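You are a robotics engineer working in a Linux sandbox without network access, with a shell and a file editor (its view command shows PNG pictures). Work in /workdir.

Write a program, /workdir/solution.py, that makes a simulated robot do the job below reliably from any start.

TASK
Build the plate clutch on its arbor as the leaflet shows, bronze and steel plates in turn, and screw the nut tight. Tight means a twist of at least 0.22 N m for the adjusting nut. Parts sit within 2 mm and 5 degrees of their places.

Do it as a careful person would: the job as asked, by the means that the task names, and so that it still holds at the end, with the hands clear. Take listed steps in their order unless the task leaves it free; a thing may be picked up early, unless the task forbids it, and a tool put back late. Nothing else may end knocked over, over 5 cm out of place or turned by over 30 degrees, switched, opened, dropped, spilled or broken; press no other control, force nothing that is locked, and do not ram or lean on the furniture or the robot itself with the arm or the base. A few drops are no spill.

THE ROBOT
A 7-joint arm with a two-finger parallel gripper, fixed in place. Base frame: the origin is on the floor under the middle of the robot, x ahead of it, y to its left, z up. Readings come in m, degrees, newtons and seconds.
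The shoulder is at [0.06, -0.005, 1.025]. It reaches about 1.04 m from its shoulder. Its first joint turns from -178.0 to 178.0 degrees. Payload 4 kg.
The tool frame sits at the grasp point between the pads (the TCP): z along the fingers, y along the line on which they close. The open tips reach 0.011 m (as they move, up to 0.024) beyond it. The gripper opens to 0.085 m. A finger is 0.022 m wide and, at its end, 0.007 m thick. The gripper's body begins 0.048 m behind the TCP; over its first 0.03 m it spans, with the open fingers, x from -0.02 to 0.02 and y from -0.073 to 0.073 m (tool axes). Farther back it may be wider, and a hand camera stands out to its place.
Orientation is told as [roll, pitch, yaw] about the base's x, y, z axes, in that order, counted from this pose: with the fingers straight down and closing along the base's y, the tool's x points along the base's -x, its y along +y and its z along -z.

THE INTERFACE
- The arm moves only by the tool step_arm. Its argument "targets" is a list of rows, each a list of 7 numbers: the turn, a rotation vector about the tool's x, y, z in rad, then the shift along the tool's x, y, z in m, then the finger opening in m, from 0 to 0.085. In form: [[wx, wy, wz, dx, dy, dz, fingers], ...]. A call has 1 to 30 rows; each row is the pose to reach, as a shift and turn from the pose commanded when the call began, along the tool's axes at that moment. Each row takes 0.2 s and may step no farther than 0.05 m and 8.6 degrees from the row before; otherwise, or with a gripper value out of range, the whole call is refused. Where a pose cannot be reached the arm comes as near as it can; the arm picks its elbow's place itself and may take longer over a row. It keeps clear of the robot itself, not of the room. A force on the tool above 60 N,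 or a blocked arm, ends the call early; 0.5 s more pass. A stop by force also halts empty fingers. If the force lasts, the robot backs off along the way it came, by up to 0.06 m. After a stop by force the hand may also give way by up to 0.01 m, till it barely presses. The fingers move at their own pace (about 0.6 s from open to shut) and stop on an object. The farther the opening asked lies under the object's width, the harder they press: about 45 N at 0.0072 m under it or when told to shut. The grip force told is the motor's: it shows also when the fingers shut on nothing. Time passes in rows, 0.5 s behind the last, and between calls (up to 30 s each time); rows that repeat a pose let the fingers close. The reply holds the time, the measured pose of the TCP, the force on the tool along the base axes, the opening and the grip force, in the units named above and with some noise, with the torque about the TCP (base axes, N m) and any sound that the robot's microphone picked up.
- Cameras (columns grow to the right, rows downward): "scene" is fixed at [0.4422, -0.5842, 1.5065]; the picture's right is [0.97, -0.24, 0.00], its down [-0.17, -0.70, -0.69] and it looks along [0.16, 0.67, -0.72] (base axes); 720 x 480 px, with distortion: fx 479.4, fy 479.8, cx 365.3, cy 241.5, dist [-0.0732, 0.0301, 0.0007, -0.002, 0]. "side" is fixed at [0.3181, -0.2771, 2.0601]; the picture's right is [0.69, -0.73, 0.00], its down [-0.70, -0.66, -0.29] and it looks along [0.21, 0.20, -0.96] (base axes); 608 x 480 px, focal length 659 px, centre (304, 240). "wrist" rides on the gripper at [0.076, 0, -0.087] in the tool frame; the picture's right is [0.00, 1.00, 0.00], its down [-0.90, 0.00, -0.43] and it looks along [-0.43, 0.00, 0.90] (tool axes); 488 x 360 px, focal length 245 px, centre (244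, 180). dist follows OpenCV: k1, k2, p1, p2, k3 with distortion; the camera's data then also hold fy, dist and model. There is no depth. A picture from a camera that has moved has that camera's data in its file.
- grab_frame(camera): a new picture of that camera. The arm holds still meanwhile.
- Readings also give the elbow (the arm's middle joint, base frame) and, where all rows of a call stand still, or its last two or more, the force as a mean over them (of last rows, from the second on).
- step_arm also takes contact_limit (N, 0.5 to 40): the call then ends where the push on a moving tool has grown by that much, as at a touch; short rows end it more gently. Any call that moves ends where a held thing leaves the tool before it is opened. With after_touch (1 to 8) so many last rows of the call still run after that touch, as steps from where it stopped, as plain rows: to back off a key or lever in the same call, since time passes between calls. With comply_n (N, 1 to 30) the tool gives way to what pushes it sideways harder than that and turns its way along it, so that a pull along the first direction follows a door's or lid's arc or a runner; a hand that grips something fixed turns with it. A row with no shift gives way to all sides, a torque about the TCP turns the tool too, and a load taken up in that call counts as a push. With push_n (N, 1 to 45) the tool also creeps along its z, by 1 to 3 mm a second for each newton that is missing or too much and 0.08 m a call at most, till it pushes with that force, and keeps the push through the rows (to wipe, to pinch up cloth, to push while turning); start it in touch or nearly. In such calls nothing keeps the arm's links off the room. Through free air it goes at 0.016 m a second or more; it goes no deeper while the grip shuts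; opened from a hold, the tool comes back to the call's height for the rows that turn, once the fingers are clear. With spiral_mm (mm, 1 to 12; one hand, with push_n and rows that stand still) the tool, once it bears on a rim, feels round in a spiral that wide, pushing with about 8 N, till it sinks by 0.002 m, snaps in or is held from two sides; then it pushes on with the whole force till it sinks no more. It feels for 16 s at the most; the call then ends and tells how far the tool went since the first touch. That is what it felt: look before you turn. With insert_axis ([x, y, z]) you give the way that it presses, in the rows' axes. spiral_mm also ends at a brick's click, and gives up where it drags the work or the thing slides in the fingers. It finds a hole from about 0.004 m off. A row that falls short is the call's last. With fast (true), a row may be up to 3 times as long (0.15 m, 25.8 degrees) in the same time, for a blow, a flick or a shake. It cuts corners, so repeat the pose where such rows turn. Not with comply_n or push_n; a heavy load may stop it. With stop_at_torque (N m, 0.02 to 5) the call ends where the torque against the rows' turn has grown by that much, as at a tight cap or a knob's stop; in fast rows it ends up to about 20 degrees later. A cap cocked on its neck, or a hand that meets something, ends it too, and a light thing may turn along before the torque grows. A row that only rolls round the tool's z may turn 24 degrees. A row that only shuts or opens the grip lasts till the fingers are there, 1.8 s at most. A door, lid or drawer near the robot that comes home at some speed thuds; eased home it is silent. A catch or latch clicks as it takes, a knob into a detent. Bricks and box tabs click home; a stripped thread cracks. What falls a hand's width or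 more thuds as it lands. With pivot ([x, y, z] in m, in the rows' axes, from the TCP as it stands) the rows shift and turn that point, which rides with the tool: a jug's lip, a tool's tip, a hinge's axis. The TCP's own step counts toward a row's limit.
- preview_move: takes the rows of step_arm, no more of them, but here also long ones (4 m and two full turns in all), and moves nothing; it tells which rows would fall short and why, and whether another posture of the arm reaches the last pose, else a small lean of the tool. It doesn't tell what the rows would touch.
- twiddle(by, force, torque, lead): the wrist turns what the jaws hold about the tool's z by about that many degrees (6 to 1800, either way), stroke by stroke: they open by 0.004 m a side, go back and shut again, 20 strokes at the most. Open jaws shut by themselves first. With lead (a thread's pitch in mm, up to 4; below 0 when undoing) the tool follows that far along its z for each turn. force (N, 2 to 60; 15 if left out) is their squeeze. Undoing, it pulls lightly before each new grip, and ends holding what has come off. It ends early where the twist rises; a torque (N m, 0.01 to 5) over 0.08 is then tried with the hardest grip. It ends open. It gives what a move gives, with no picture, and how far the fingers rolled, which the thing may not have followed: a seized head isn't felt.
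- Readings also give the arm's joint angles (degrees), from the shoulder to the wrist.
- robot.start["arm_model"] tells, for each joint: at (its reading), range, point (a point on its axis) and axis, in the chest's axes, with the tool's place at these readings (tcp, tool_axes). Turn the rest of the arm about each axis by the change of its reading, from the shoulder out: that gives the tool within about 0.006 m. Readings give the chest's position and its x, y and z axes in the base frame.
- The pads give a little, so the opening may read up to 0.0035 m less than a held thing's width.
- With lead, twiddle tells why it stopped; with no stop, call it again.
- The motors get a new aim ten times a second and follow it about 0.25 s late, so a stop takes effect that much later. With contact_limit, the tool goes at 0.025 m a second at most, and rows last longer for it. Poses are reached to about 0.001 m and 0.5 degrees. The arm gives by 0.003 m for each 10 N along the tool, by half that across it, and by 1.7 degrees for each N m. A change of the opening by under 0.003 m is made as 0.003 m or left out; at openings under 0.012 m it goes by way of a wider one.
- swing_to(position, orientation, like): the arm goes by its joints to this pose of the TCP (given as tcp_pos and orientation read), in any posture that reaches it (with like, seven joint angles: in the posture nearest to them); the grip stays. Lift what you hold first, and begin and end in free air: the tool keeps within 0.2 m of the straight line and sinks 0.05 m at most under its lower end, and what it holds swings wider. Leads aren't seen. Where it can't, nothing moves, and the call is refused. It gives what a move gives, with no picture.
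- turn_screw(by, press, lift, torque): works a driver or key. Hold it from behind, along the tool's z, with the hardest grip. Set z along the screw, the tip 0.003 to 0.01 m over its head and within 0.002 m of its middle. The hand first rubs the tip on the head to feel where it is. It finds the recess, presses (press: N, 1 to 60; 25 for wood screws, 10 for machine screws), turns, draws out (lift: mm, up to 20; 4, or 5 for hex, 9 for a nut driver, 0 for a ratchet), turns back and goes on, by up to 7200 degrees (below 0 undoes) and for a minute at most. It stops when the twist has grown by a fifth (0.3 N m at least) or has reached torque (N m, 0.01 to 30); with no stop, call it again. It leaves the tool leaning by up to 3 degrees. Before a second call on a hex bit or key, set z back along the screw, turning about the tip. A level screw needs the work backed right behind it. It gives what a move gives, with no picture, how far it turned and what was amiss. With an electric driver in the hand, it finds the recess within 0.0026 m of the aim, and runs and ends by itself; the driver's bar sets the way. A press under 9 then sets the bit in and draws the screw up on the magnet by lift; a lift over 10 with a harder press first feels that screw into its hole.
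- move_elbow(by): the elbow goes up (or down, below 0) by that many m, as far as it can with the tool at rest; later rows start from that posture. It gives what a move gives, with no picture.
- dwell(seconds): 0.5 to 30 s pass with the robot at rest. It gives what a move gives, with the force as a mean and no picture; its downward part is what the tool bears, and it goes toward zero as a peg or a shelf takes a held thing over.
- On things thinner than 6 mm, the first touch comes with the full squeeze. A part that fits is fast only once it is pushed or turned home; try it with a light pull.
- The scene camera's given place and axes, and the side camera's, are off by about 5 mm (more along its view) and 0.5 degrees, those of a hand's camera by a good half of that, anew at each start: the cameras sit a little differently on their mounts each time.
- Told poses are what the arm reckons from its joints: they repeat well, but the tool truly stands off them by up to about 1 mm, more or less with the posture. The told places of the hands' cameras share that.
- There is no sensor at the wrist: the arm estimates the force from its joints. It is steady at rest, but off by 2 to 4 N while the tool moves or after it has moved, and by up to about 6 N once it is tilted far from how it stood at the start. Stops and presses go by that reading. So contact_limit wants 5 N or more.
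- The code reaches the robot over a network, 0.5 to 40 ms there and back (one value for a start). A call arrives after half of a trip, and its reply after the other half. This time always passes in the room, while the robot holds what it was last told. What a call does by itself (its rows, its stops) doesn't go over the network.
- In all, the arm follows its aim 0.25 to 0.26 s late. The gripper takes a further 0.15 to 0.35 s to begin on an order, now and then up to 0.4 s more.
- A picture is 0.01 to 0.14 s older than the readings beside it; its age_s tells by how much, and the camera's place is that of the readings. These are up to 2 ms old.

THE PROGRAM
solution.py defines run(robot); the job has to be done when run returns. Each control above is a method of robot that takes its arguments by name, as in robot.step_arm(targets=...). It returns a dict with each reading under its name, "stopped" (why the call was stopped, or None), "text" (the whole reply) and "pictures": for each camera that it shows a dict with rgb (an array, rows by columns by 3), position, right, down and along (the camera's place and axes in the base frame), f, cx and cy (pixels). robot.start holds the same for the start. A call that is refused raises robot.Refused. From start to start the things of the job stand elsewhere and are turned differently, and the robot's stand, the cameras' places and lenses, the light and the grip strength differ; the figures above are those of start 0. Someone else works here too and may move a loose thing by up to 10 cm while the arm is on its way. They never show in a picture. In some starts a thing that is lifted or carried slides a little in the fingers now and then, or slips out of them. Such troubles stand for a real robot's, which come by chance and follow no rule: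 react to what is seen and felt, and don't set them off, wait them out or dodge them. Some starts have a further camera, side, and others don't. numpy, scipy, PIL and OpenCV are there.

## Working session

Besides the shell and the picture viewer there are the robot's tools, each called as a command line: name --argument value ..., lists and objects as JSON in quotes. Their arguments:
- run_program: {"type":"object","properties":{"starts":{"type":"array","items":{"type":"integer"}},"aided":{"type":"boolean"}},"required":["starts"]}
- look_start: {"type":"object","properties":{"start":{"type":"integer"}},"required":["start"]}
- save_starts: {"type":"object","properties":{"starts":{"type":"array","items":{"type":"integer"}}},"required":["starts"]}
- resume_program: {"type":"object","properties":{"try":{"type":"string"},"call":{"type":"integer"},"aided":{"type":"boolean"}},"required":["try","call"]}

Start 0 reads:
clock: 0.0
tcp_pos: [0.4072, 0.1887, 1.0171]
orientation: [0.0, -0.1, 0.0]
ft_force: [0.0, 0.0, 0.0]
moment: [0.0, 0.0, 0.0]
opening: 0.0852
gripper_force: 0.0
joint angles: [0.0, 17.4, -37.4, 95.3, 11.1, 71.0, 140.3]
elbow: [0.182, -0.007, 1.427]
chest position: [0.0, -0.0, 1.0248]
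chest axes: [[1.0, -0.0002, 0.0], [0.0002, 1.0, 0.0], [0.0, 0.0, 1.0]]
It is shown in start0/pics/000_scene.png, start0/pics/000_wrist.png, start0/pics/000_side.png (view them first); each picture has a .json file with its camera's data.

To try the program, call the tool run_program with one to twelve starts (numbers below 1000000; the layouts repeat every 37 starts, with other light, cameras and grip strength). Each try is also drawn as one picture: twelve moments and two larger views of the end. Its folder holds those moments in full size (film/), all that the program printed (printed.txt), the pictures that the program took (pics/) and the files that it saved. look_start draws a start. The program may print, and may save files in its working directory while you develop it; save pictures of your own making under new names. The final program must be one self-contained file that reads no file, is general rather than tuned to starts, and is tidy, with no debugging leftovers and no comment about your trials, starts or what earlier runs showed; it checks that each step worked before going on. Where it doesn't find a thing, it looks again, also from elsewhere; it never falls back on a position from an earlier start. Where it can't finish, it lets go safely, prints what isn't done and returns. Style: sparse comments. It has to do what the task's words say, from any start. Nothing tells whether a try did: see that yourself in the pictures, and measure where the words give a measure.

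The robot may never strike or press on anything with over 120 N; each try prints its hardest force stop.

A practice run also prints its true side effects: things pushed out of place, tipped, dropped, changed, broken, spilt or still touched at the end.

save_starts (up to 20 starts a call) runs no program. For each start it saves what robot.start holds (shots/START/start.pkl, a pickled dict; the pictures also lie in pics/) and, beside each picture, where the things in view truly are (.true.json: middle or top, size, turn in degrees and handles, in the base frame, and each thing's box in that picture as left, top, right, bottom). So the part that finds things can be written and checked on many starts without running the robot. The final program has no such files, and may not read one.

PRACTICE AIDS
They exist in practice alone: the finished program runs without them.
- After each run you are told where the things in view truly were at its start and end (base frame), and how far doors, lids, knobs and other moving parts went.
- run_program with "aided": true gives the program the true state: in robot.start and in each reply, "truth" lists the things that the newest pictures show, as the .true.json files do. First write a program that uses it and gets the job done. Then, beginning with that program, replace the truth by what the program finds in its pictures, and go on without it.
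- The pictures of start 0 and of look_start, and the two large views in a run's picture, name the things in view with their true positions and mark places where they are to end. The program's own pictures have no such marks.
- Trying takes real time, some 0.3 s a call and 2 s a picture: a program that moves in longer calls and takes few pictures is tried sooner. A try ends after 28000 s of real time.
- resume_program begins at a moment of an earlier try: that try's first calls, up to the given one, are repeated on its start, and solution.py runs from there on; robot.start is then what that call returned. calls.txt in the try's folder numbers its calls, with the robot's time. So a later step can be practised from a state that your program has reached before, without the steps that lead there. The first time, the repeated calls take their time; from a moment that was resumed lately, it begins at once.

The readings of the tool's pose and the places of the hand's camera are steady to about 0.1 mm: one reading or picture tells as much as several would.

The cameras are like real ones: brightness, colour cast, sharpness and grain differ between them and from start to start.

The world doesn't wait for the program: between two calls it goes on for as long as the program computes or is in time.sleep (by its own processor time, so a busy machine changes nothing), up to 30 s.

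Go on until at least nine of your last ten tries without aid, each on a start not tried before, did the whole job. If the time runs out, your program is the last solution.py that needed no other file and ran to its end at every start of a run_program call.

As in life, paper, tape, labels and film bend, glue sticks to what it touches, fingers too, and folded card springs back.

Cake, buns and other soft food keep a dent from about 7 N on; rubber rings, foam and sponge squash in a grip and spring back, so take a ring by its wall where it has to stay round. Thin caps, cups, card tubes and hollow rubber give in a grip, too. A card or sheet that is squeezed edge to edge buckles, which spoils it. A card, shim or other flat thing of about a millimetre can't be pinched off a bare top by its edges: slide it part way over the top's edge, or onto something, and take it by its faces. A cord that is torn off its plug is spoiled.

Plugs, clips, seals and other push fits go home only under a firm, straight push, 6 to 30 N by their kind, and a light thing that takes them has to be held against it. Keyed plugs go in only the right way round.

```bash
cd /workdir; ls -laR . | head -50; cat start0/pics/*.json; nproc; free -g; python3 -V
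```

```text
.:
total 16
drwxr-xr-x  4 agent agent 4096 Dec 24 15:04 .
drwxr-xr-x 22 root  root  4096 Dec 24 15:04 ..
drwxr-xr-x  2 agent agent 4096 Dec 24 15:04 pics
drwxr-xr-x  3 agent agent 4096 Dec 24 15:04 start0

./pics:
total 8
drwxr-xr-x 2 agent agent 4096 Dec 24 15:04 .
drwxr-xr-x 4 agent agent 4096 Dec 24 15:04 ..

./start0:
total 12
drwxr-xr-x 3 agent agent 4096 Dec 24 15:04 .
drwxr-xr-x 4 agent agent 4096 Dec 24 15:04 ..
drwxr-xr-x 2 agent agent 4096 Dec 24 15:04 pics

./start0/pics:
total 1220
drwxr-xr-x 2 agent agent   4096 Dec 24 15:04 .
drwxr-xr-x 3 agent agent   4096 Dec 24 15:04 ..
-rw-r--r-- 1 agent agent    276 Jan  1  1970 000_scene.json
-rw-r--r-- 1 agent agent 518255 Jan  1  1970 000_scene.png
-rw-r--r-- 1 agent agent    198 Jan  1  1970 000_side.json
-rw-r--r-- 1 agent agent 462203 Jan  1  1970 000_side.png
-rw-r--r-- 1 agent agent    195 Jan  1  1970 000_wrist.json
-rw-r--r-- 1 agent agent 244539 Jan  1  1970 000_wrist.png
{"position": [0.4422, -0.5842, 1.5065], "right": [0.971, -0.2389, 0.0], "down": [-0.1729, -0.7027, -0.6901], "along": [0.1649, 0.6702, -0.7237], "f": 479.4, "cx": 365.3, "cy": 241.5, "fy": 479.8, "dist": [-0.0732, 0.0301, 0.0007, -0.002, 0], "model": "radial", "age_s": 0.036}{"position": [0.3181, -0.2771, 2.0601], "right": [0.6863, -0.7273, 0.0], "down": [-0.6958, -0.6566, -0.291], "along": [0.2117, 0.1997, -0.9567], "f": 659.4, "cx": 304.0, "cy": 240.0, "age_s": 0.027}{"position": [0.3305, 0.1878, 1.1038], "right": [-0.0018, 1.0, 0.0011], "down": [0.9027, 0.0012, 0.4302], "along": [0.4302, 0.0018, -0.9027], "f": 245.2, "cx": 244.0, "cy": 180.0, "age_s": 0.035}2
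               total        used        free      shared  buff/cache   available
Mem:               3           0           3           0           0           3
Swap:              0           0           0
Python 3.13.15
```

View /workdir/start0/pics/000_scene.png

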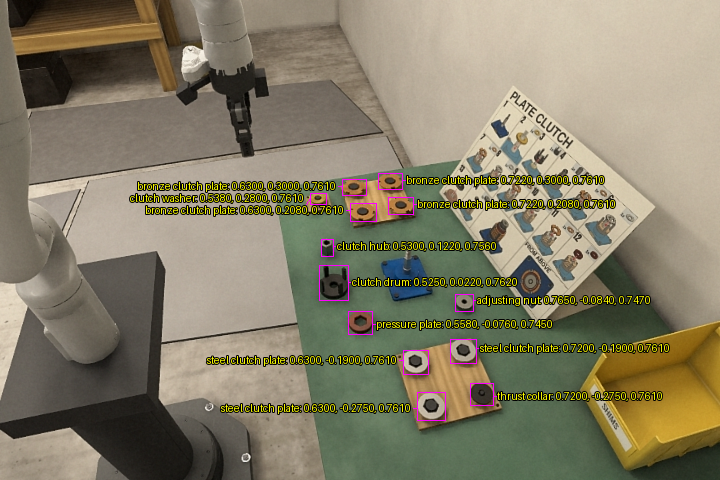

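View /workdir/start0/pics/000_wrist.png

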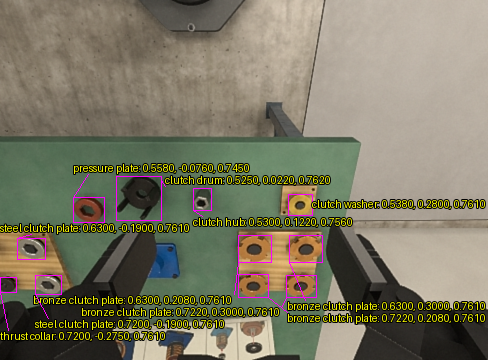

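View /workdir/start0/pics/000_side.png

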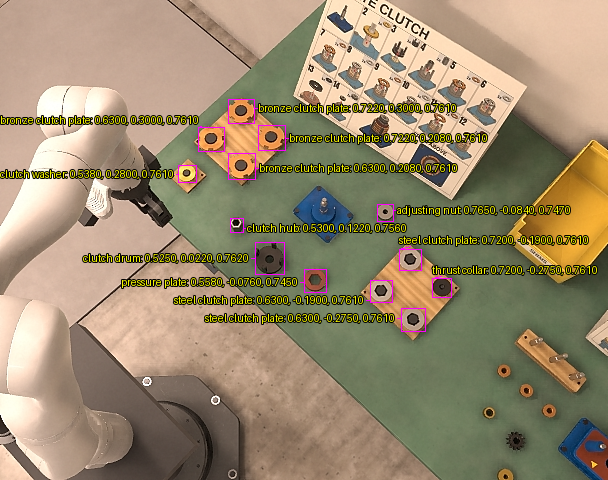

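save_starts --starts '[0,1,2,3,4,5,6,7,8,9,10,11,12,13,14,15,16,17,18,19]'

```text
shots/0: start.pkl, pics/000_scene.true.json, pics/000_wrist.true.json, pics/000_side.true.json
shots/1: start.pkl, pics/000_scene.true.json, pics/000_wrist.true.json, pics/000_side.true.json
shots/2: start.pkl, pics/000_scene.true.json, pics/000_wrist.true.json, pics/000_side.true.json
shots/3: start.pkl, pics/000_scene.true.json, pics/000_wrist.true.json, pics/000_side.true.json
shots/4: start.pkl, pics/000_scene.true.json, pics/000_wrist.true.json, pics/000_side.true.json
shots/5: start.pkl, pics/000_scene.true.json, pics/000_wrist.true.json, pics/000_side.true.json
shots/6: start.pkl, pics/000_scene.true.json, pics/000_wrist.true.json, pics/000_side.true.json
shots/7: start.pkl, pics/000_scene.true.json, pics/000_wrist.true.json, pics/000_side.true.json
shots/8: start.pkl, pics/000_scene.true.json, pics/000_wrist.true.json, pics/000_side.true.json
shots/9: start.pkl, pics/000_scene.true.json, pics/000_wrist.true.json, pics/000_side.true.json
shots/10: start.pkl, pics/000_scene.true.json, pics/000_wrist.true.json, pics/000_side.true.json
shots/11: start.pkl, pics/000_scene.true.json, pics/000_wrist.true.json, pics/000_side.true.json
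shots/12: start.pkl, pics/000_scene.true.json, pics/000_wrist.true.json, pics/000_side.true.json
shots/13: start.pkl, pics/000_scene.true.json, pics/000_wrist.true.json, pics/000_side.true.json
shots/14: start.pkl, pics/000_scene.true.json, pics/000_wrist.true.json, pics/000_side.true.json
shots/15: start.pkl, pics/000_scene.true.json, pics/000_wrist.true.json, pics/000_side.true.json
shots/16: start.pkl, pics/000_scene.true.json, pics/000_wrist.true.json, pics/000_side.true.json
shots/17: start.pkl, pics/000_scene.true.json, pics/000_wrist.true.json, pics/000_side.true.json
shots/18: start.pkl, pics/000_scene.true.json, pics/000_wrist.true.json, pics/000_side.true.json
shots/19: start.pkl, pics/000_scene.true.json, pics/000_wrist.true.json, pics/000_side.true.json
```

save_starts --starts '[20,21,22,23,24,25,26,27,28,29,30,31,32,33,34,35,36]'

```text
shots/20: start.pkl, pics/000_scene.true.json, pics/000_wrist.true.json, pics/000_side.true.json
shots/21: start.pkl, pics/000_scene.true.json, pics/000_wrist.true.json, pics/000_side.true.json
shots/22: start.pkl, pics/000_scene.true.json, pics/000_wrist.true.json, pics/000_side.true.json
shots/23: start.pkl, pics/000_scene.true.json, pics/000_wrist.true.json, pics/000_side.true.json
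shots/24: start.pkl, pics/000_scene.true.json, pics/000_wrist.true.json, pics/000_side.true.json
shots/25: start.pkl, pics/000_scene.true.json, pics/000_wrist.true.json, pics/000_side.true.json
shots/26: start.pkl, pics/000_scene.true.json, pics/000_wrist.true.json, pics/000_side.true.json
shots/27: start.pkl, pics/000_scene.true.json, pics/000_wrist.true.json, pics/000_side.true.json
shots/28: start.pkl, pics/000_scene.true.json, pics/000_wrist.true.json, pics/000_side.true.json
shots/29: start.pkl, pics/000_scene.true.json, pics/000_wrist.true.json, pics/000_side.true.json
shots/30: start.pkl, pics/000_scene.true.json, pics/000_wrist.true.json, pics/000_side.true.json
shots/31: start.pkl, pics/000_scene.true.json, pics/000_wrist.true.json, pics/000_side.true.json
shots/32: start.pkl, pics/000_scene.true.json, pics/000_wrist.true.json, pics/000_side.true.json
shots/33: start.pkl, pics/000_scene.true.json, pics/000_wrist.true.json, pics/000_side.true.json
shots/34: start.pkl, pics/000_scene.true.json, pics/000_wrist.true.json, pics/000_side.true.json
shots/35: start.pkl, pics/000_scene.true.json, pics/000_wrist.true.json, pics/000_side.true.json
shots/36: start.pkl, pics/000_scene.true.json, pics/000_wrist.true.json, pics/000_side.true.json
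```

```bash
cd /workdir; ls -R shots/0; cat shots/0/pics/000_scene.true.json; python3 -c "
import pickle
d=pickle.load(open('shots/0/start.pkl','rb'))
for k,v in d.items():
    if k=='pictures':
        for c,p in v.items(): print(c,{a:(b if a!='rgb' else b.shape) for a,b in p.items()})
    else: print(k,v)
"; pip list 2>/dev/null
```

```text
shots/0:
pics
start.pkl

shots/0/pics:
000_scene.json
000_scene.png
000_scene.true.json
000_side.json
000_side.png
000_side.true.json
000_wrist.json
000_wrist.png
000_wrist.true.json
{"time_s": 0.0, "things": [{"name": "clutch washer", "centre": [0.538, 0.28, 0.761], "size": [0.038, 0.038, 0.004], "yaw": -90.0, "tilt": 0, "foot_top_z": [0.759, 0.763], "box": [310, 193, 326, 204]}, {"name": "clutch drum", "centre": [0.525, 0.022, 0.762], "size": [0.058, 0.058, 0.045], "yaw": -113.0, "tilt": 0, "foot_top_z": [0.74, 0.785], "box": [319, 265, 348, 300]}, {"name": "clutch hub", "centre": [0.53, 0.122, 0.756], "size": [0.022, 0.025, 0.032], "yaw": -15.0, "tilt": 0, "foot_top_z": [0.74, 0.772], "box": [321, 239, 333, 256]}, {"name": "bronze clutch plate", "centre": [0.63, 0.3, 0.761], "size": [0.058, 0.058, 0.004], "yaw": -90.0, "tilt": 0, "foot_top_z": [0.759, 0.763], "box": [342, 179, 366, 195]}, {"name": "steel clutch plate", "centre": [0.63, -0.19, 0.761], "size": [0.046, 0.046, 0.004], "yaw": -73.0, "tilt": 0, "foot_top_z": [0.759, 0.763], "box": [403, 350, 428, 374]}, {"name": "bronze clutch plate", "centre": [0.63, 0.208, 0.761], "size": [0.058, 0.058, 0.004], "yaw": -68.0, "tilt": 0, "foot_top_z": [0.759, 0.763], "box": [350, 203, 376, 221]}, {"name": "steel clutch plate", "centre": [0.63, -0.275, 0.761], "size": [0.046, 0.046, 0.004], "yaw": -39.0, "tilt": 0, "foot_top_z": [0.759, 0.763], "box": [417, 392, 445, 420]}, {"name": "bronze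 clutch plate", "centre": [0.722, 0.3, 0.761], "size": [0.058, 0.058, 0.004], "yaw": -46.0, "tilt": 0, "foot_top_z": [0.759, 0.763], "box": [378, 173, 402, 189]}, {"name": "steel clutch plate", "centre": [0.72, -0.19, 0.761], "size": [0.046, 0.046, 0.004], "yaw": -5.0, "tilt": 0, "foot_top_z": [0.759, 0.763], "box": [450, 339, 476, 363]}, {"name": "bronze clutch plate", "centre": [0.722, 0.208, 0.761], "size": [0.058, 0.058, 0.004], "yaw": -24.0, "tilt": 0, "foot_top_z": [0.759, 0.763], "box": [388, 197, 413, 214]}, {"name": "pressure plate", "centre": [0.558, -0.076, 0.745], "size": [0.046, 0.046, 0.011], "yaw": -16.0, "tilt": 0, "foot_top_z": [0.74, 0.751], "box": [348, 311, 372, 334]}, {"name": "thrust collar", "centre": [0.72, -0.275, 0.761], "size": [0.038, 0.038, 0.004], "yaw": -90.0, "tilt": 0, "foot_top_z": [0.759, 0.763], "box": [470, 383, 493, 405]}, {"name": "adjusting nut", "centre": [0.765, -0.084, 0.747], "size": [0.034, 0.034, 0.015], "yaw": -64.0, "tilt": 0, "foot_top_z": [0.74, 0.755], "box": [455, 294, 473, 311]}]}stopped None
text clock: 0.0
tcp_pos: [0.4072, 0.1887, 1.0171]
orientation: [0.0, -0.1, 0.0]
ft_force: [0.0, 0.0, 0.0]
moment: [0.0, 0.0, 0.0]
opening: 0.0852
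gripper_force: 0.0
joint angles: [0.0, 17.4, -37.4, 95.3, 11.1, 71.0, 140.3]
elbow: [0.182, -0.007, 1.427]
chest position: [0.0, -0.0, 1.0248]
chest axes: [[1.0, -0.0002, 0.0], [0.0002, 1.0, 0.0], [0.0, 0.0, 1.0]]
clock 0.0
tcp_pos [0.4072, 0.1887, 1.0171]
orientation [0.0, -0.1, 0.0]
ft_force [0.0, 0.0, 0.0]
moment [0.0, 0.0, 0.0]
opening 0.0852
gripper_force 0.0
joint angles [0.0, 17.4, -37.4, 95.3, 11.1, 71.0, 140.3]
elbow [0.182, -0.007, 1.427]
chest position [0.0, -0.0, 1.0248]
chest axes [[1.0, -0.0002, 0.0], [0.0002, 1.0, 0.0], [0.0, 0.0, 1.0]]
scene {'position': array([ 0.4422, -0.5842,  1.5065]), 'right': array([ 0.971 , -0.2389,  0.    ]), 'down': array([-0.1729, -0.7027, -0.6901]), 'along': array([ 0.1649,  0.6702, -0.7237]), 'f': 479.4, 'cx': 365.3, 'cy': 241.5, 'fy': 479.8, 'dist': array([-0.0732,  0.0301,  0.0007, -0.002 ,  0.    ]), 'model': 'radial', 'age_s': 0.036, 'rgb': (480, 720, 3)}
wrist {'position': array([0.3305, 0.1878, 1.1038]), 'right': array([-0.0018,  1.    ,  0.0011]), 'down': array([0.9027, 0.0012, 0.4302]), 'along': array([ 0.4302,  0.0018, -0.9027]), 'f': 245.2, 'cx': 244.0, 'cy': 180.0, 'age_s': 0.035, 'rgb': (360, 488, 3)}
side {'position': array([ 0.3181, -0.2771,  2.0601]), 'right': array([ 0.6863, -0.7273,  0.    ]), 'down': array([-0.6958, -0.6566, -0.291 ]), 'along': array([ 0.2117,  0.1997, -0.9567]), 'f': 659.4, 'cx': 304.0, 'cy': 240.0, 'age_s': 0.027, 'rgb': (480, 608, 3)}
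arm_model {'at': [-0.02, 17.39, -37.39, 95.31, 11.09, 71.0, 140.32], 'range': [[-175.0, 175.0], [-126.0, 126.0], [-175.0, 175.0], [2.0, 145.0], [-175.0, 175.0], [-117.0, 117.0], [-175.0, 175.0]], 'point': [[0.06, 0.0, -0.1284], [0.06, -0.0054, 0.0], [0.1229, -0.0118, 0.2008], [0.182, -0.0067, 0.4027], [0.33, 0.1243, 0.3362], [0.4069, 0.1884, 0.3018], [0.407, 0.1886, 0.1343]], 'axis': [[0.0, 0.0, 1.0], [0.0004, 1.0, 0.0], [-0.2988, 0.0001, -0.9543], [-0.5792, 0.7948, 0.1814], [-0.7276, -0.6043, 0.3247], [-0.6391, 0.7691, -0.0005], [-0.0011, -0.0002, 1.0]], 'slides': [False, False, False, False, False, False, False], 'tcp': [0.4072, 0.1886, -0.0077], 'tool_axes': [[-1.0, -0.0007, -0.0011], [-0.0007, 1.0, 0.0002], [0.0011, 0.0002, -1.0]]}
```

```bash
cd /workdir; python3 - <<'E'
import pickle,json,glob,numpy as np
for s in range(37):
    d=pickle.load(open(f'shots/{s}/start.pkl','rb'))
    print('==',s,d['tcp_pos'],d['orientation'],d['joint angles'],d['chest position'],{c:(p['rgb'].shape[:2],round(p['f'])) for c,p in d['pictures'].items()}, d['pictures']['scene']['position'])
    T={}
    for f in glob.glob(f'shots/{s}/pics/*.true.json'):
        for t in json.load(open(f))['things']:
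            T[(t['name'],tuple(t['centre']))]=t
    if s<6:
      for k in sorted(T): print('   ',k,T[k]['size'],T[k]['yaw'],T[k]['foot_top_z'])
    else: print(len(T))
E
python3 -c "
import cv2,scipy,numpy,PIL;print(cv2.__version__,scipy.__version__,numpy.__version__,PIL.__version__)"; python3 -c "import torch"; python3 -c "import sklearn"; python3 -c "import matplotlib"; which gcc g++ cc
```

```text
== 0 [0.4072, 0.1887, 1.0171] [0.0, -0.1, 0.0] [0.0, 17.4, -37.4, 95.3, 11.1, 71.0, 140.3] [0.0, -0.0, 1.0248] {'scene': ((480, 720), 479), 'wrist': ((360, 488), 245), 'side': ((480, 608), 659)} [ 0.4422 -0.5842  1.5065]
    ('adjusting nut', (0.765, -0.084, 0.747)) [0.034, 0.034, 0.015] -64.0 [0.74, 0.755]
    ('bronze clutch plate', (0.63, 0.208, 0.761)) [0.058, 0.058, 0.004] -68.0 [0.759, 0.763]
    ('bronze clutch plate', (0.63, 0.3, 0.761)) [0.058, 0.058, 0.004] -90.0 [0.759, 0.763]
    ('bronze clutch plate', (0.722, 0.208, 0.761)) [0.058, 0.058, 0.004] -24.0 [0.759, 0.763]
    ('bronze clutch plate', (0.722, 0.3, 0.761)) [0.058, 0.058, 0.004] -46.0 [0.759, 0.763]
    ('clutch drum', (0.525, 0.022, 0.762)) [0.058, 0.058, 0.045] -113.0 [0.74, 0.785]
    ('clutch hub', (0.53, 0.122, 0.756)) [0.022, 0.025, 0.032] -15.0 [0.74, 0.772]
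    ('clutch washer', (0.538, 0.28, 0.761)) [0.038, 0.038, 0.004] -90.0 [0.759, 0.763]
    ('pressure plate', (0.558, -0.076, 0.745)) [0.046, 0.046, 0.011] -16.0 [0.74, 0.751]
    ('steel clutch plate', (0.63, -0.275, 0.761)) [0.046, 0.046, 0.004] -39.0 [0.759, 0.763]
    ('steel clutch plate', (0.63, -0.19, 0.761)) [0.046, 0.046, 0.004] -73.0 [0.759, 0.763]
    ('steel clutch plate', (0.72, -0.19, 0.761)) [0.046, 0.046, 0.004] -5.0 [0.759, 0.763]
    ('thrust collar', (0.72, -0.275, 0.761)) [0.038, 0.038, 0.004] -90.0 [0.759, 0.763]
== 1 [0.3862, -0.249, 1.1251] [0.0, 0.0, 0.0] [-18.2, 13.5, 26.1, 77.5, -5.9, 90.4, -136.4] [0.0, -0.0001, 1.0246] {'scene': ((480, 720), 540), 'wrist': ((360, 488), 245), 'side': ((480, 608), 459)} [0.0754 0.5299 1.4532]
    ('adjusting nut', (0.744, -0.062, 0.747)) [0.034, 0.034, 0.015] 138.0 [0.74, 0.755]
    ('bronze clutch plate', (0.68, 0.258, 0.761)) [0.058, 0.058, 0.004] -68.0 [0.759, 0.763]
    ('bronze clutch plate', (0.68, 0.35, 0.761)) [0.058, 0.058, 0.004] -90.0 [0.759, 0.763]
    ('bronze clutch plate', (0.772, 0.258, 0.761)) [0.058, 0.058, 0.004] -24.0 [0.759, 0.763]
    ('bronze clutch plate', (0.772, 0.35, 0.761)) [0.058, 0.058, 0.004] -46.0 [0.759, 0.763]
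    ('clutch drum', (0.612, 0.059, 0.762)) [0.058, 0.058, 0.045] -83.0 [0.74, 0.785]
    ('clutch hub', (0.58, 0.394, 0.756)) [0.022, 0.025, 0.032] -139.0 [0.74, 0.772]
    ('clutch washer', (0.588, 0.33, 0.761)) [0.038, 0.038, 0.004] -90.0 [0.759, 0.763]
    ('pressure plate', (0.578, 0.175, 0.745)) [0.046, 0.046, 0.011] -139.0 [0.74, 0.751]
    ('steel clutch plate', (0.68, -0.225, 0.761)) [0.046, 0.046, 0.004] -39.0 [0.759, 0.763]
    ('steel clutch plate', (0.68, -0.14, 0.761)) [0.046, 0.046, 0.004] -73.0 [0.759, 0.763]
    ('steel clutch plate', (0.77, -0.14, 0.761)) [0.046, 0.046, 0.004] -5.0 [0.759, 0.763]
    ('thrust collar', (0.77, -0.225, 0.761)) [0.038, 0.038, 0.004] -90.0 [0.759, 0.763]
== 2 [0.4745, -0.2654, 1.043] [-0.1, -0.1, 0.0] [-13.6, 27.1, 31.8, 74.8, -14.0, 81.9, -135.6] [-0.0001, 0.0001, 1.025] {'scene': ((480, 720), 430), 'wrist': ((360, 488), 245), 'side': ((480, 608), 659)} [0.354  0.4264 1.6758]
    ('adjusting nut', (0.502, -0.143, 0.747)) [0.034, 0.034, 0.015] 128.0 [0.74, 0.755]
    ('bronze clutch plate', (0.58, 0.158, 0.761)) [0.058, 0.058, 0.004] -68.0 [0.759, 0.763]
    ('bronze clutch plate', (0.58, 0.25, 0.761)) [0.058, 0.058, 0.004] -90.0 [0.759, 0.763]
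    ('bronze clutch plate', (0.672, 0.158, 0.761)) [0.058, 0.058, 0.004] -24.0 [0.759, 0.763]
    ('bronze clutch plate', (0.672, 0.25, 0.761)) [0.058, 0.058, 0.004] -46.0 [0.759, 0.763]
    ('clutch drum', (0.517, -0.028, 0.762)) [0.058, 0.058, 0.045] -18.0 [0.74, 0.785]
    ('clutch hub', (0.702, -0.086, 0.756)) [0.022, 0.025, 0.032] -33.0 [0.74, 0.772]
    ('clutch washer', (0.488, 0.23, 0.761)) [0.038, 0.038, 0.004] -90.0 [0.759, 0.763]
    ('flanged bush', (0.625, -0.52, 0.751)) [0.024, 0.024, 0.023] -90.0 [0.74, 0.763]
    ('gear spacer', (0.545, -0.55, 0.748)) [0.02, 0.02, 0.016] -90.0 [0.74, 0.756]
    ('pressure plate', (0.557, -0.377, 0.745)) [0.046, 0.046, 0.011] 161.0 [0.74, 0.751]
    ('short gear shaft', (0.705, -0.527, 0.78)) [0.011, 0.013, 0.069] -90.0 [0.746, 0.815]
    ('steel clutch plate', (0.58, -0.325, 0.761)) [0.046, 0.046, 0.004] -39.0 [0.759, 0.763]
    ('steel clutch plate', (0.58, -0.24, 0.761)) [0.046, 0.046, 0.004] -73.0 [0.759, 0.763]
    ('steel clutch plate', (0.67, -0.24, 0.761)) [0.046, 0.046, 0.004] -5.0 [0.759, 0.763]
    ('thrust collar', (0.67, -0.325, 0.761)) [0.038, 0.038, 0.004] -90.0 [0.759, 0.763]
== 3 [0.46, 0.0097, 1.0882] [0.0, 0.0, -0.1] [-47.3, 37.4, -90.7, 83.4, 37.6, 95.6, 140.7] [-0.0001, -0.0001, 1.0247] {'scene': ((480, 720), 540), 'wrist': ((360, 488), 245), 'side': ((480, 608), 479)} [ 0.0158 -0.7014  1.3974]
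    ('adjusting nut', (0.522, -0.464, 0.747)) [0.034, 0.034, 0.015] 63.0 [0.74, 0.755]
    ('bronze clutch plate', (0.58, 0.108, 0.761)) [0.058, 0.058, 0.004] -68.0 [0.759, 0.763]
    ('bronze clutch plate', (0.58, 0.2, 0.761)) [0.058, 0.058, 0.004] -90.0 [0.759, 0.763]
    ('bronze clutch plate', (0.672, 0.108, 0.761)) [0.058, 0.058, 0.004] -24.0 [0.759, 0.763]
    ('bronze clutch plate', (0.672, 0.2, 0.761)) [0.058, 0.058, 0.004] -46.0 [0.759, 0.763]
    ('clutch drum', (0.705, -0.059, 0.762)) [0.058, 0.058, 0.045] 118.0 [0.74, 0.785]
    ('clutch hub', (0.568, -0.224, 0.756)) [0.022, 0.025, 0.032] -102.0 [0.74, 0.772]
    ('clutch washer', (0.488, 0.18, 0.761)) [0.038, 0.038, 0.004] -90.0 [0.759, 0.763]
    ('pressure plate', (0.521, -0.062, 0.745)) [0.046, 0.046, 0.011] -105.0 [0.74, 0.751]
    ('steel clutch plate', (0.58, -0.375, 0.761)) [0.046, 0.046, 0.004] -39.0 [0.759, 0.763]
    ('steel clutch plate', (0.58, -0.29, 0.761)) [0.046, 0.046, 0.004] -73.0 [0.759, 0.763]
    ('steel clutch plate', (0.67, -0.29, 0.761)) [0.046, 0.046, 0.004] -5.0 [0.759, 0.763]
    ('thrust collar', (0.67, -0.375, 0.761)) [0.038, 0.038, 0.004] -90.0 [0.759, 0.763]
== 4 [0.4513, -0.3026, 1.0399] [0.0, 0.0, 0.0] [-23.8, 26.7, 23.1, 74.4, -10.3, 80.9, -133.7] [-0.0, -0.0001, 1.0248] {'scene': ((480, 720), 564), 'wrist': ((360, 488), 245), 'side': ((480, 608), 563)} [0.1093 0.5881 1.3902]
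    ('adjusting nut', (0.759, -0.102, 0.747)) [0.034, 0.034, 0.015] -54.0 [0.74, 0.755]
    ('brass thumb nut', (0.525, -0.595, 0.747)) [0.028, 0.028, 0.015] -90.0 [0.74, 0.755]
    ('bronze clutch plate', (0.63, 0.208, 0.761)) [0.058, 0.058, 0.004] -68.0 [0.759, 0.763]
    ('bronze clutch plate', (0.63, 0.3, 0.761)) [0.058, 0.058, 0.004] -90.0 [0.759, 0.763]
    ('bronze clutch plate', (0.722, 0.208, 0.761)) [0.058, 0.058, 0.004] -24.0 [0.759, 0.763]
    ('bronze clutch plate', (0.722, 0.3, 0.761)) [0.058, 0.058, 0.004] -46.0 [0.759, 0.763]
    ('clutch drum', (0.555, 0.118, 0.762)) [0.058, 0.058, 0.045] -72.0 [0.74, 0.785]
    ('clutch hub', (0.805, 0.179, 0.756)) [0.022, 0.025, 0.032] 61.0 [0.74, 0.772]
    ('clutch washer', (0.538, 0.28, 0.761)) [0.038, 0.038, 0.004] -90.0 [0.759, 0.763]
    ('flanged bush', (0.675, -0.47, 0.751)) [0.024, 0.024, 0.023] -90.0 [0.74, 0.763]
    ('gear spacer', (0.595, -0.5, 0.748)) [0.02, 0.02, 0.016] -90.0 [0.74, 0.756]
    ('pressure plate', (0.524, -0.238, 0.745)) [0.046, 0.046, 0.011] 31.0 [0.74, 0.751]
    ('steel clutch plate', (0.63, -0.275, 0.761)) [0.046, 0.046, 0.004] -39.0 [0.759, 0.763]
    ('steel clutch plate', (0.63, -0.19, 0.761)) [0.046, 0.046, 0.004] -73.0 [0.759, 0.763]
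    ('steel clutch plate', (0.72, -0.19, 0.761)) [0.046, 0.046, 0.004] -5.0 [0.759, 0.763]
    ('thrust collar', (0.72, -0.275, 0.761)) [0.038, 0.038, 0.004] -90.0 [0.759, 0.763]
== 5 [0.4491, 0.0678, 1.0812] [0.1, -0.1, -0.1] [-37.2, 24.7, -70.7, 85.6, 23.3, 86.0, 146.5] [-0.0001, 0.0001, 1.0247] {'scene': ((480, 720), 481), 'wrist': ((360, 488), 245), 'side': ((480, 608), 500)} [ 0.1877 -0.5749  1.4565]
    ('adjusting nut', (0.434, -0.272, 0.747)) [0.034, 0.034, 0.015] -116.0 [0.74, 0.755]
    ('bronze clutch plate', (0.53, 0.258, 0.761)) [0.058, 0.058, 0.004] -68.0 [0.759, 0.763]
    ('bronze clutch plate', (0.53, 0.35, 0.761)) [0.058, 0.058, 0.004] -90.0 [0.759, 0.763]
    ('bronze clutch plate', (0.622, 0.258, 0.761)) [0.058, 0.058, 0.004] -24.0 [0.759, 0.763]
    ('bronze clutch plate', (0.622, 0.35, 0.761)) [0.058, 0.058, 0.004] -46.0 [0.759, 0.763]
    ('clutch drum', (0.538, -0.062, 0.762)) [0.058, 0.058, 0.045] 95.0 [0.74, 0.785]
    ('clutch hub', (0.58, 0.134, 0.756)) [0.022, 0.025, 0.032] 63.0 [0.74, 0.772]
    ('clutch leaflet', (0.818, 0.073, 0.873)) [0.42, 0.193, 0.265] -91.0 [0.74, 1.005]
    ('clutch washer', (0.438, 0.33, 0.761)) [0.038, 0.038, 0.004] -90.0 [0.759, 0.763]
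    ('pressure plate', (0.508, 0.074, 0.745)) [0.046, 0.046, 0.011] 150.0 [0.74, 0.751]
    ('steel clutch plate', (0.53, -0.225, 0.761)) [0.046, 0.046, 0.004] -39.0 [0.759, 0.763]
    ('steel clutch plate', (0.53, -0.14, 0.761)) [0.046, 0.046, 0.004] -73.0 [0.759, 0.763]
    ('steel clutch plate', (0.62, -0.14, 0.761)) [0.046, 0.046, 0.004] -5.0 [0.759, 0.763]
    ('thrust collar', (0.62, -0.225, 0.761)) [0.038, 0.038, 0.004] -90.0 [0.759, 0.763]
== 6 [0.4463, 0.1108, 1.1181] [0.0, 0.0, -0.1] [-29.5, 26.3, -73.6, 78.0, 25.2, 93.7, 139.3] [-0.0, -0.0001, 1.025] {'scene': ((480, 720), 601), 'wrist': ((360, 488), 245), 'side': ((480, 608), 659)} [ 0.0681 -0.4316  1.5264]
13
== 7 [0.3401, 0.278, 1.1177] [0.0, 0.0, 0.0] [44.7, 11.0, 0.1, 80.9, 0.0, 88.0, 135.4] [0.0003, -0.0002, 1.0248] {'scene': ((480, 720), 472), 'wrist': ((360, 488), 245), 'side': ((480, 608), 659)} [0.5303 0.6064 1.6563]
13
== 8 [0.4571, 0.0499, 1.1153] [0.0, -0.1, 0.0] [-40.7, 32.8, -86.1, 78.8, 33.1, 97.2, 140.1] [0.0001, -0.0001, 1.0249] {'scene': ((480, 720), 476), 'wrist': ((360, 488), 245), 'side': ((480, 608), 562)} [ 0.4889 -0.7136  1.5449]
13
== 9 [0.4109, 0.1139, 1.033] [0.0, -0.1, -0.1] [-26.8, 17.3, -57.8, 97.2, 15.2, 73.8, 145.8] [0.0001, -0.0, 1.0249] {'scene': ((480, 720), 525), 'wrist': ((360, 488), 245), 'side': ((480, 608), 527)} [0.4227 0.6967 1.412 ]
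13
== 10 [0.33, -0.2848, 1.0474] [0.0, 0.0, 0.1] [-46.3, 12.1, 0.4, 92.5, 0.0, 75.4, -133.2] [-0.0003, 0.0, 1.0248] {'scene': ((480, 720), 502), 'wrist': ((360, 488), 245), 'side': ((480, 608), 460)} [ 0.4206 -0.8432  1.4358]
13
== 11 [0.3074, -0.3422, 1.0974] [0.0, 0.0, -0.1] [-38.0, 15.1, 22.4, 80.1, -5.7, 85.8, -120.0] [-0.0001, 0.0001, 1.025] {'scene': ((480, 720), 490), 'wrist': ((360, 488), 245), 'side': ((480, 608), 530)} [ 0.4129 -0.7229  1.4883]
13
== 12 [0.442, 0.1279, 1.0765] [-0.1, -0.1, 0.0] [-25.1, 24.0, -65.3, 85.0, 21.9, 84.9, 139.8] [-0.0001, -0.0003, 1.025] {'scene': ((480, 720), 601), 'wrist': ((360, 488), 245), 'side': ((480, 608), 461)} [ 0.2441 -0.9956  1.7506]
13
== 13 [0.4593, -0.0236, 1.1167] [0.1, 0.0, -0.1] [124.8, -40.8, 78.5, 81.7, 41.1, 103.7, 141.9] [0.0001, -0.0, 1.0249] {'scene': ((480, 720), 601), 'wrist': ((360, 488), 245), 'side': ((480, 608), 451)} [0.0242 0.8306 1.6677]
13
== 14 [0.4645, -0.2822, 1.0485] [0.0, -0.1, 0.0] [-19.1, 26.5, 26.5, 73.5, -11.6, 82.5, -135.3] [0.0, 0.0, 1.0248] {'scene': ((480, 720), 518), 'wrist': ((360, 488), 245), 'side': ((480, 608), 659)} [0.2014 0.4753 1.4432]
13
== 15 [0.1934, 0.3221, 1.1171] [0.0, 0.0, 0.0] [67.2, 4.8, -0.2, 88.4, 0.0, 86.8, 112.7] [-0.0, -0.0, 1.0247] {'scene': ((480, 720), 423), 'wrist': ((360, 488), 245), 'side': ((480, 608), 606)} [ 0.3469 -0.4058  1.6361]
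13
== 16 [0.4422, -0.2467, 1.0776] [0.0, 0.0, 0.0] [-9.3, 21.5, 36.0, 77.3, -12.5, 85.1, -135.5] [-0.0, -0.0003, 1.0247] {'scene': ((480, 720), 457), 'wrist': ((360, 488), 245), 'side': ((480, 608), 597)} [ 0.5333 -0.6131  1.5115]
16
== 17 [0.4597, -0.0023, 1.0525] [0.1, 0.1, -0.2] [127.8, -48.0, 76.7, 92.0, 46.9, 98.5, 131.5] [-0.0001, 0.0001, 1.0249] {'scene': ((480, 720), 601), 'wrist': ((360, 488), 245), 'side': ((480, 608), 461)} [ 0.1407 -0.6933  1.5014]
13
== 18 [0.2356, 0.3949, 1.0541] [0.0, 0.0, 0.0] [65.6, 17.2, -0.3, 84.5, 0.1, 78.3, 114.1] [0.0002, -0.0001, 1.0247] {'scene': ((480, 720), 529), 'wrist': ((360, 488), 245), 'side': ((480, 608), 494)} [0.2931 0.8894 1.4054]
13
== 19 [0.4214, 0.2858, 1.0823] [0.0, 0.0, 0.0] [32.2, 21.0, -9.2, 74.1, 3.3, 85.2, 139.0] [-0.0002, -0.0, 1.0247] {'scene': ((480, 720), 601), 'wrist': ((360, 488), 245), 'side': ((480, 608), 440)} [-0.2125 -0.742   1.7225]
13
== 20 [0.4432, 0.3143, 1.0603] [0.0, 0.0, 0.0] [33.9, 26.2, -9.0, 70.1, 4.0, 83.9, 137.6] [-0.0001, -0.0001, 1.0248] {'scene': ((480, 720), 507), 'wrist': ((360, 488), 245), 'side': ((480, 608), 464)} [ 0.4628 -0.8066  1.3505]
13
== 21 [0.3423, -0.3476, 1.0318] [0.0, -0.1, 0.0] [-51.2, 19.9, -0.2, 84.7, 0.0, 75.3, -128.9] [0.0001, -0.0, 1.0249] {'scene': ((480, 720), 601), 'wrist': ((360, 488), 245), 'side': ((480, 608), 416)} [0.1681 0.8263 1.6519]
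14
== 22 [0.4438, 0.2694, 1.0657] [0.0, 0.0, 0.0] [25.9, 22.8, -14.1, 75.0, 5.4, 82.9, 140.4] [0.0001, 0.0001, 1.0248] {'scene': ((480, 720), 592), 'wrist': ((360, 488), 245), 'side': ((480, 608), 626)} [0.0046 0.5743 1.3463]
13
== 23 [0.4115, -0.2062, 1.1206] [0.0, 0.1, 0.0] [-8.7, 13.3, 29.3, 78.9, -6.4, 89.5, -142.7] [-0.0001, -0.0001, 1.0249] {'scene': ((480, 720), 601), 'wrist': ((360, 488), 245), 'side': ((480, 608), 451)} [-0.1952  0.7187  1.5164]
13
== 24 [0.3961, 0.1597, 1.1074] [0.0, 0.0, 0.1] [-6.5, 11.1, -39.3, 85.4, 7.0, 86.0, 147.4] [0.0001, 0.0001, 1.0247] {'scene': ((480, 720), 601), 'wrist': ((360, 488), 245), 'side': ((480, 608), 531)} [-0.0284 -0.9803  2.1947]
13
== 25 [0.4578, 0.0428, 1.0923] [0.0, -0.1, 0.0] [-42.5, 36.6, -89.9, 82.8, 36.8, 95.7, 136.9] [0.0001, -0.0001, 1.0246] {'scene': ((480, 720), 470), 'wrist': ((360, 488), 245), 'side': ((480, 608), 538)} [ 0.6138 -0.7502  1.5467]
13
== 26 [0.34, 0.3098, 1.0494] [0.0, 0.0, 0.1] [48.4, 15.3, 0.9, 87.9, -0.3, 76.8, 132.6] [-0.0001, -0.0001, 1.0248] {'scene': ((480, 720), 488), 'wrist': ((360, 488), 245), 'side': ((480, 608), 659)} [ 0.3496 -0.5808  1.5525]
13
== 27 [0.3878, 0.2557, 1.1154] [0.1, 0.0, 0.0] [33.8, 14.1, -5.4, 77.5, 1.3, 88.4, 140.9] [0.0, 0.0001, 1.025] {'scene': ((480, 720), 503), 'wrist': ((360, 488), 245), 'side': ((480, 608), 659)} [ 0.3578 -0.5464  1.4848]
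13
== 28 [0.4149, -0.1977, 1.1192] [0.0, -0.1, -0.2] [-9.7, 12.8, 25.9, 79.4, -5.6, 89.0, -145.0] [0.0, 0.0001, 1.0247] {'scene': ((480, 720), 510), 'wrist': ((360, 488), 245), 'side': ((480, 608), 659)} [0.128  0.5217 1.4958]
13
== 29 [0.3996, -0.2284, 1.1221] [0.0, 0.0, 0.0] [-14.9, 13.3, 25.7, 78.2, -5.7, 89.7, -140.0] [0.0002, 0.0, 1.0247] {'scene': ((480, 720), 467), 'wrist': ((360, 488), 245), 'side': ((480, 608), 543)} [0.251  0.4695 1.6077]
13
== 30 [0.3505, -0.2506, 1.0742] [0.0, 0.1, -0.2] [-31.4, 10.1, 11.7, 90.2, -2.0, 80.0, -136.9] [0.0002, -0.0002, 1.0247] {'scene': ((480, 720), 466), 'wrist': ((360, 488), 245), 'side': ((480, 608), 448)} [ 0.3944 -0.651   1.4448]
13
== 31 [0.4206, -0.1051, 1.0824] [0.0, -0.1, 0.0] [14.5, 9.4, 37.4, 91.1, -5.8, 81.4, -156.7] [-0.0002, -0.0, 1.0248] {'scene': ((480, 720), 572), 'wrist': ((360, 488), 245), 'side': ((480, 608), 439)} [ 0.0714 -0.7023  1.3544]
13
== 32 [0.3909, 0.1694, 1.0904] [0.0, -0.1, 0.0] [-6.8, 11.7, -41.8, 88.3, 7.8, 82.9, 144.6] [-0.0, -0.0, 1.0247] {'scene': ((480, 720), 480), 'wrist': ((360, 488), 245), 'side': ((480, 608), 637)} [ 0.1624 -0.5411  1.6245]
13
== 33 [0.411, -0.205, 1.1246] [0.0, -0.2, 0.0] [-8.7, 12.9, 29.0, 78.5, -6.3, 90.0, -142.9] [0.0001, -0.0001, 1.0249] {'scene': ((480, 720), 601), 'wrist': ((360, 488), 245), 'side': ((480, 608), 454)} [0.0054 0.7096 1.6235]
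13
== 34 [0.3782, -0.2618, 1.1255] [0.0, -0.1, 0.0] [-20.7, 13.6, 25.6, 77.2, -5.9, 90.4, -134.3] [-0.0001, -0.0001, 1.0247] {'scene': ((480, 720), 494), 'wrist': ((360, 488), 245), 'side': ((480, 608), 445)} [ 0.483  -0.7441  1.4056]
13
== 35 [0.2477, -0.2831, 1.1177] [0.0, 0.0, 0.0] [-54.0, 3.4, 2.9, 89.8, -0.2, 86.8, -123.1] [0.0, 0.0, 1.0249] {'scene': ((480, 720), 447), 'wrist': ((360, 488), 245), 'side': ((480, 608), 659)} [0.2562 0.4489 1.6226]
13
== 36 [0.3743, -0.3226, 1.0214] [0.1, 0.1, -0.1] [-42.8, 20.7, 4.5, 85.5, -1.6, 74.0, -132.6] [0.0, -0.0, 1.0249] {'scene': ((480, 720), 601), 'wrist': ((360, 488), 245), 'side': ((480, 608), 532)} [0.257  0.8053 2.2967]
15
4.12.0 1.16.1 2.3.5 12.3.0Traceback (most recent call last):
  File "<string>", line 1, in <module>
    import torch
ModuleNotFoundError: No module named 'torch'
Traceback (most recent call last):
  File "<string>", line 1, in <module>
    import sklearn
ModuleNotFoundError: No module named 'sklearn'
Traceback (most recent call last):
  File "<string>", line 1, in <module>
    import matplotlib
ModuleNotFoundError: No module named 'matplotlib'
which: no gcc in (/usr/local/sbin:/usr/local/bin:/usr/sbin:/usr/bin:/sbin:/bin)
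which: no g++ in (/usr/local/sbin:/usr/local/bin:/usr/sbin:/usr/bin:/sbin:/bin)
which: no cc in (/usr/local/sbin:/usr/local/bin:/usr/sbin:/usr/bin:/sbin:/bin)
```

```bash
cd /workdir; mkdir -p v; python3 - <<'E'
import pickle,cv2,numpy as np
for j,ss in enumerate([range(1,10),range(10,19)]):
    ims=[]
    for s in ss:
        d=pickle.load(open(f'shots/{s}/start.pkl','rb'))
        im=d['pictures']['scene']['rgb'][:,:,::-1]
        im=cv2.resize(im,(640,427));cv2.putText(im,str(s),(5,25),0,1,(0,0,255),2);ims.append(im)
    cv2.imwrite(f'v/m{j}.png',np.vstack([np.hstack(ims[i:i+3]) for i in (0,3,6)]))
d=pickle.load(open(f'shots/0/start.pkl','rb'))
im=d['pictures']['scene']['rgb'][80:440,290:670,::-1]
cv2.imwrite('v/a.png',cv2.resize(im,None,fx=3.5,fy=3.5,interpolation=cv2.INTER_CUBIC))
E
```

```text
(no output)
```

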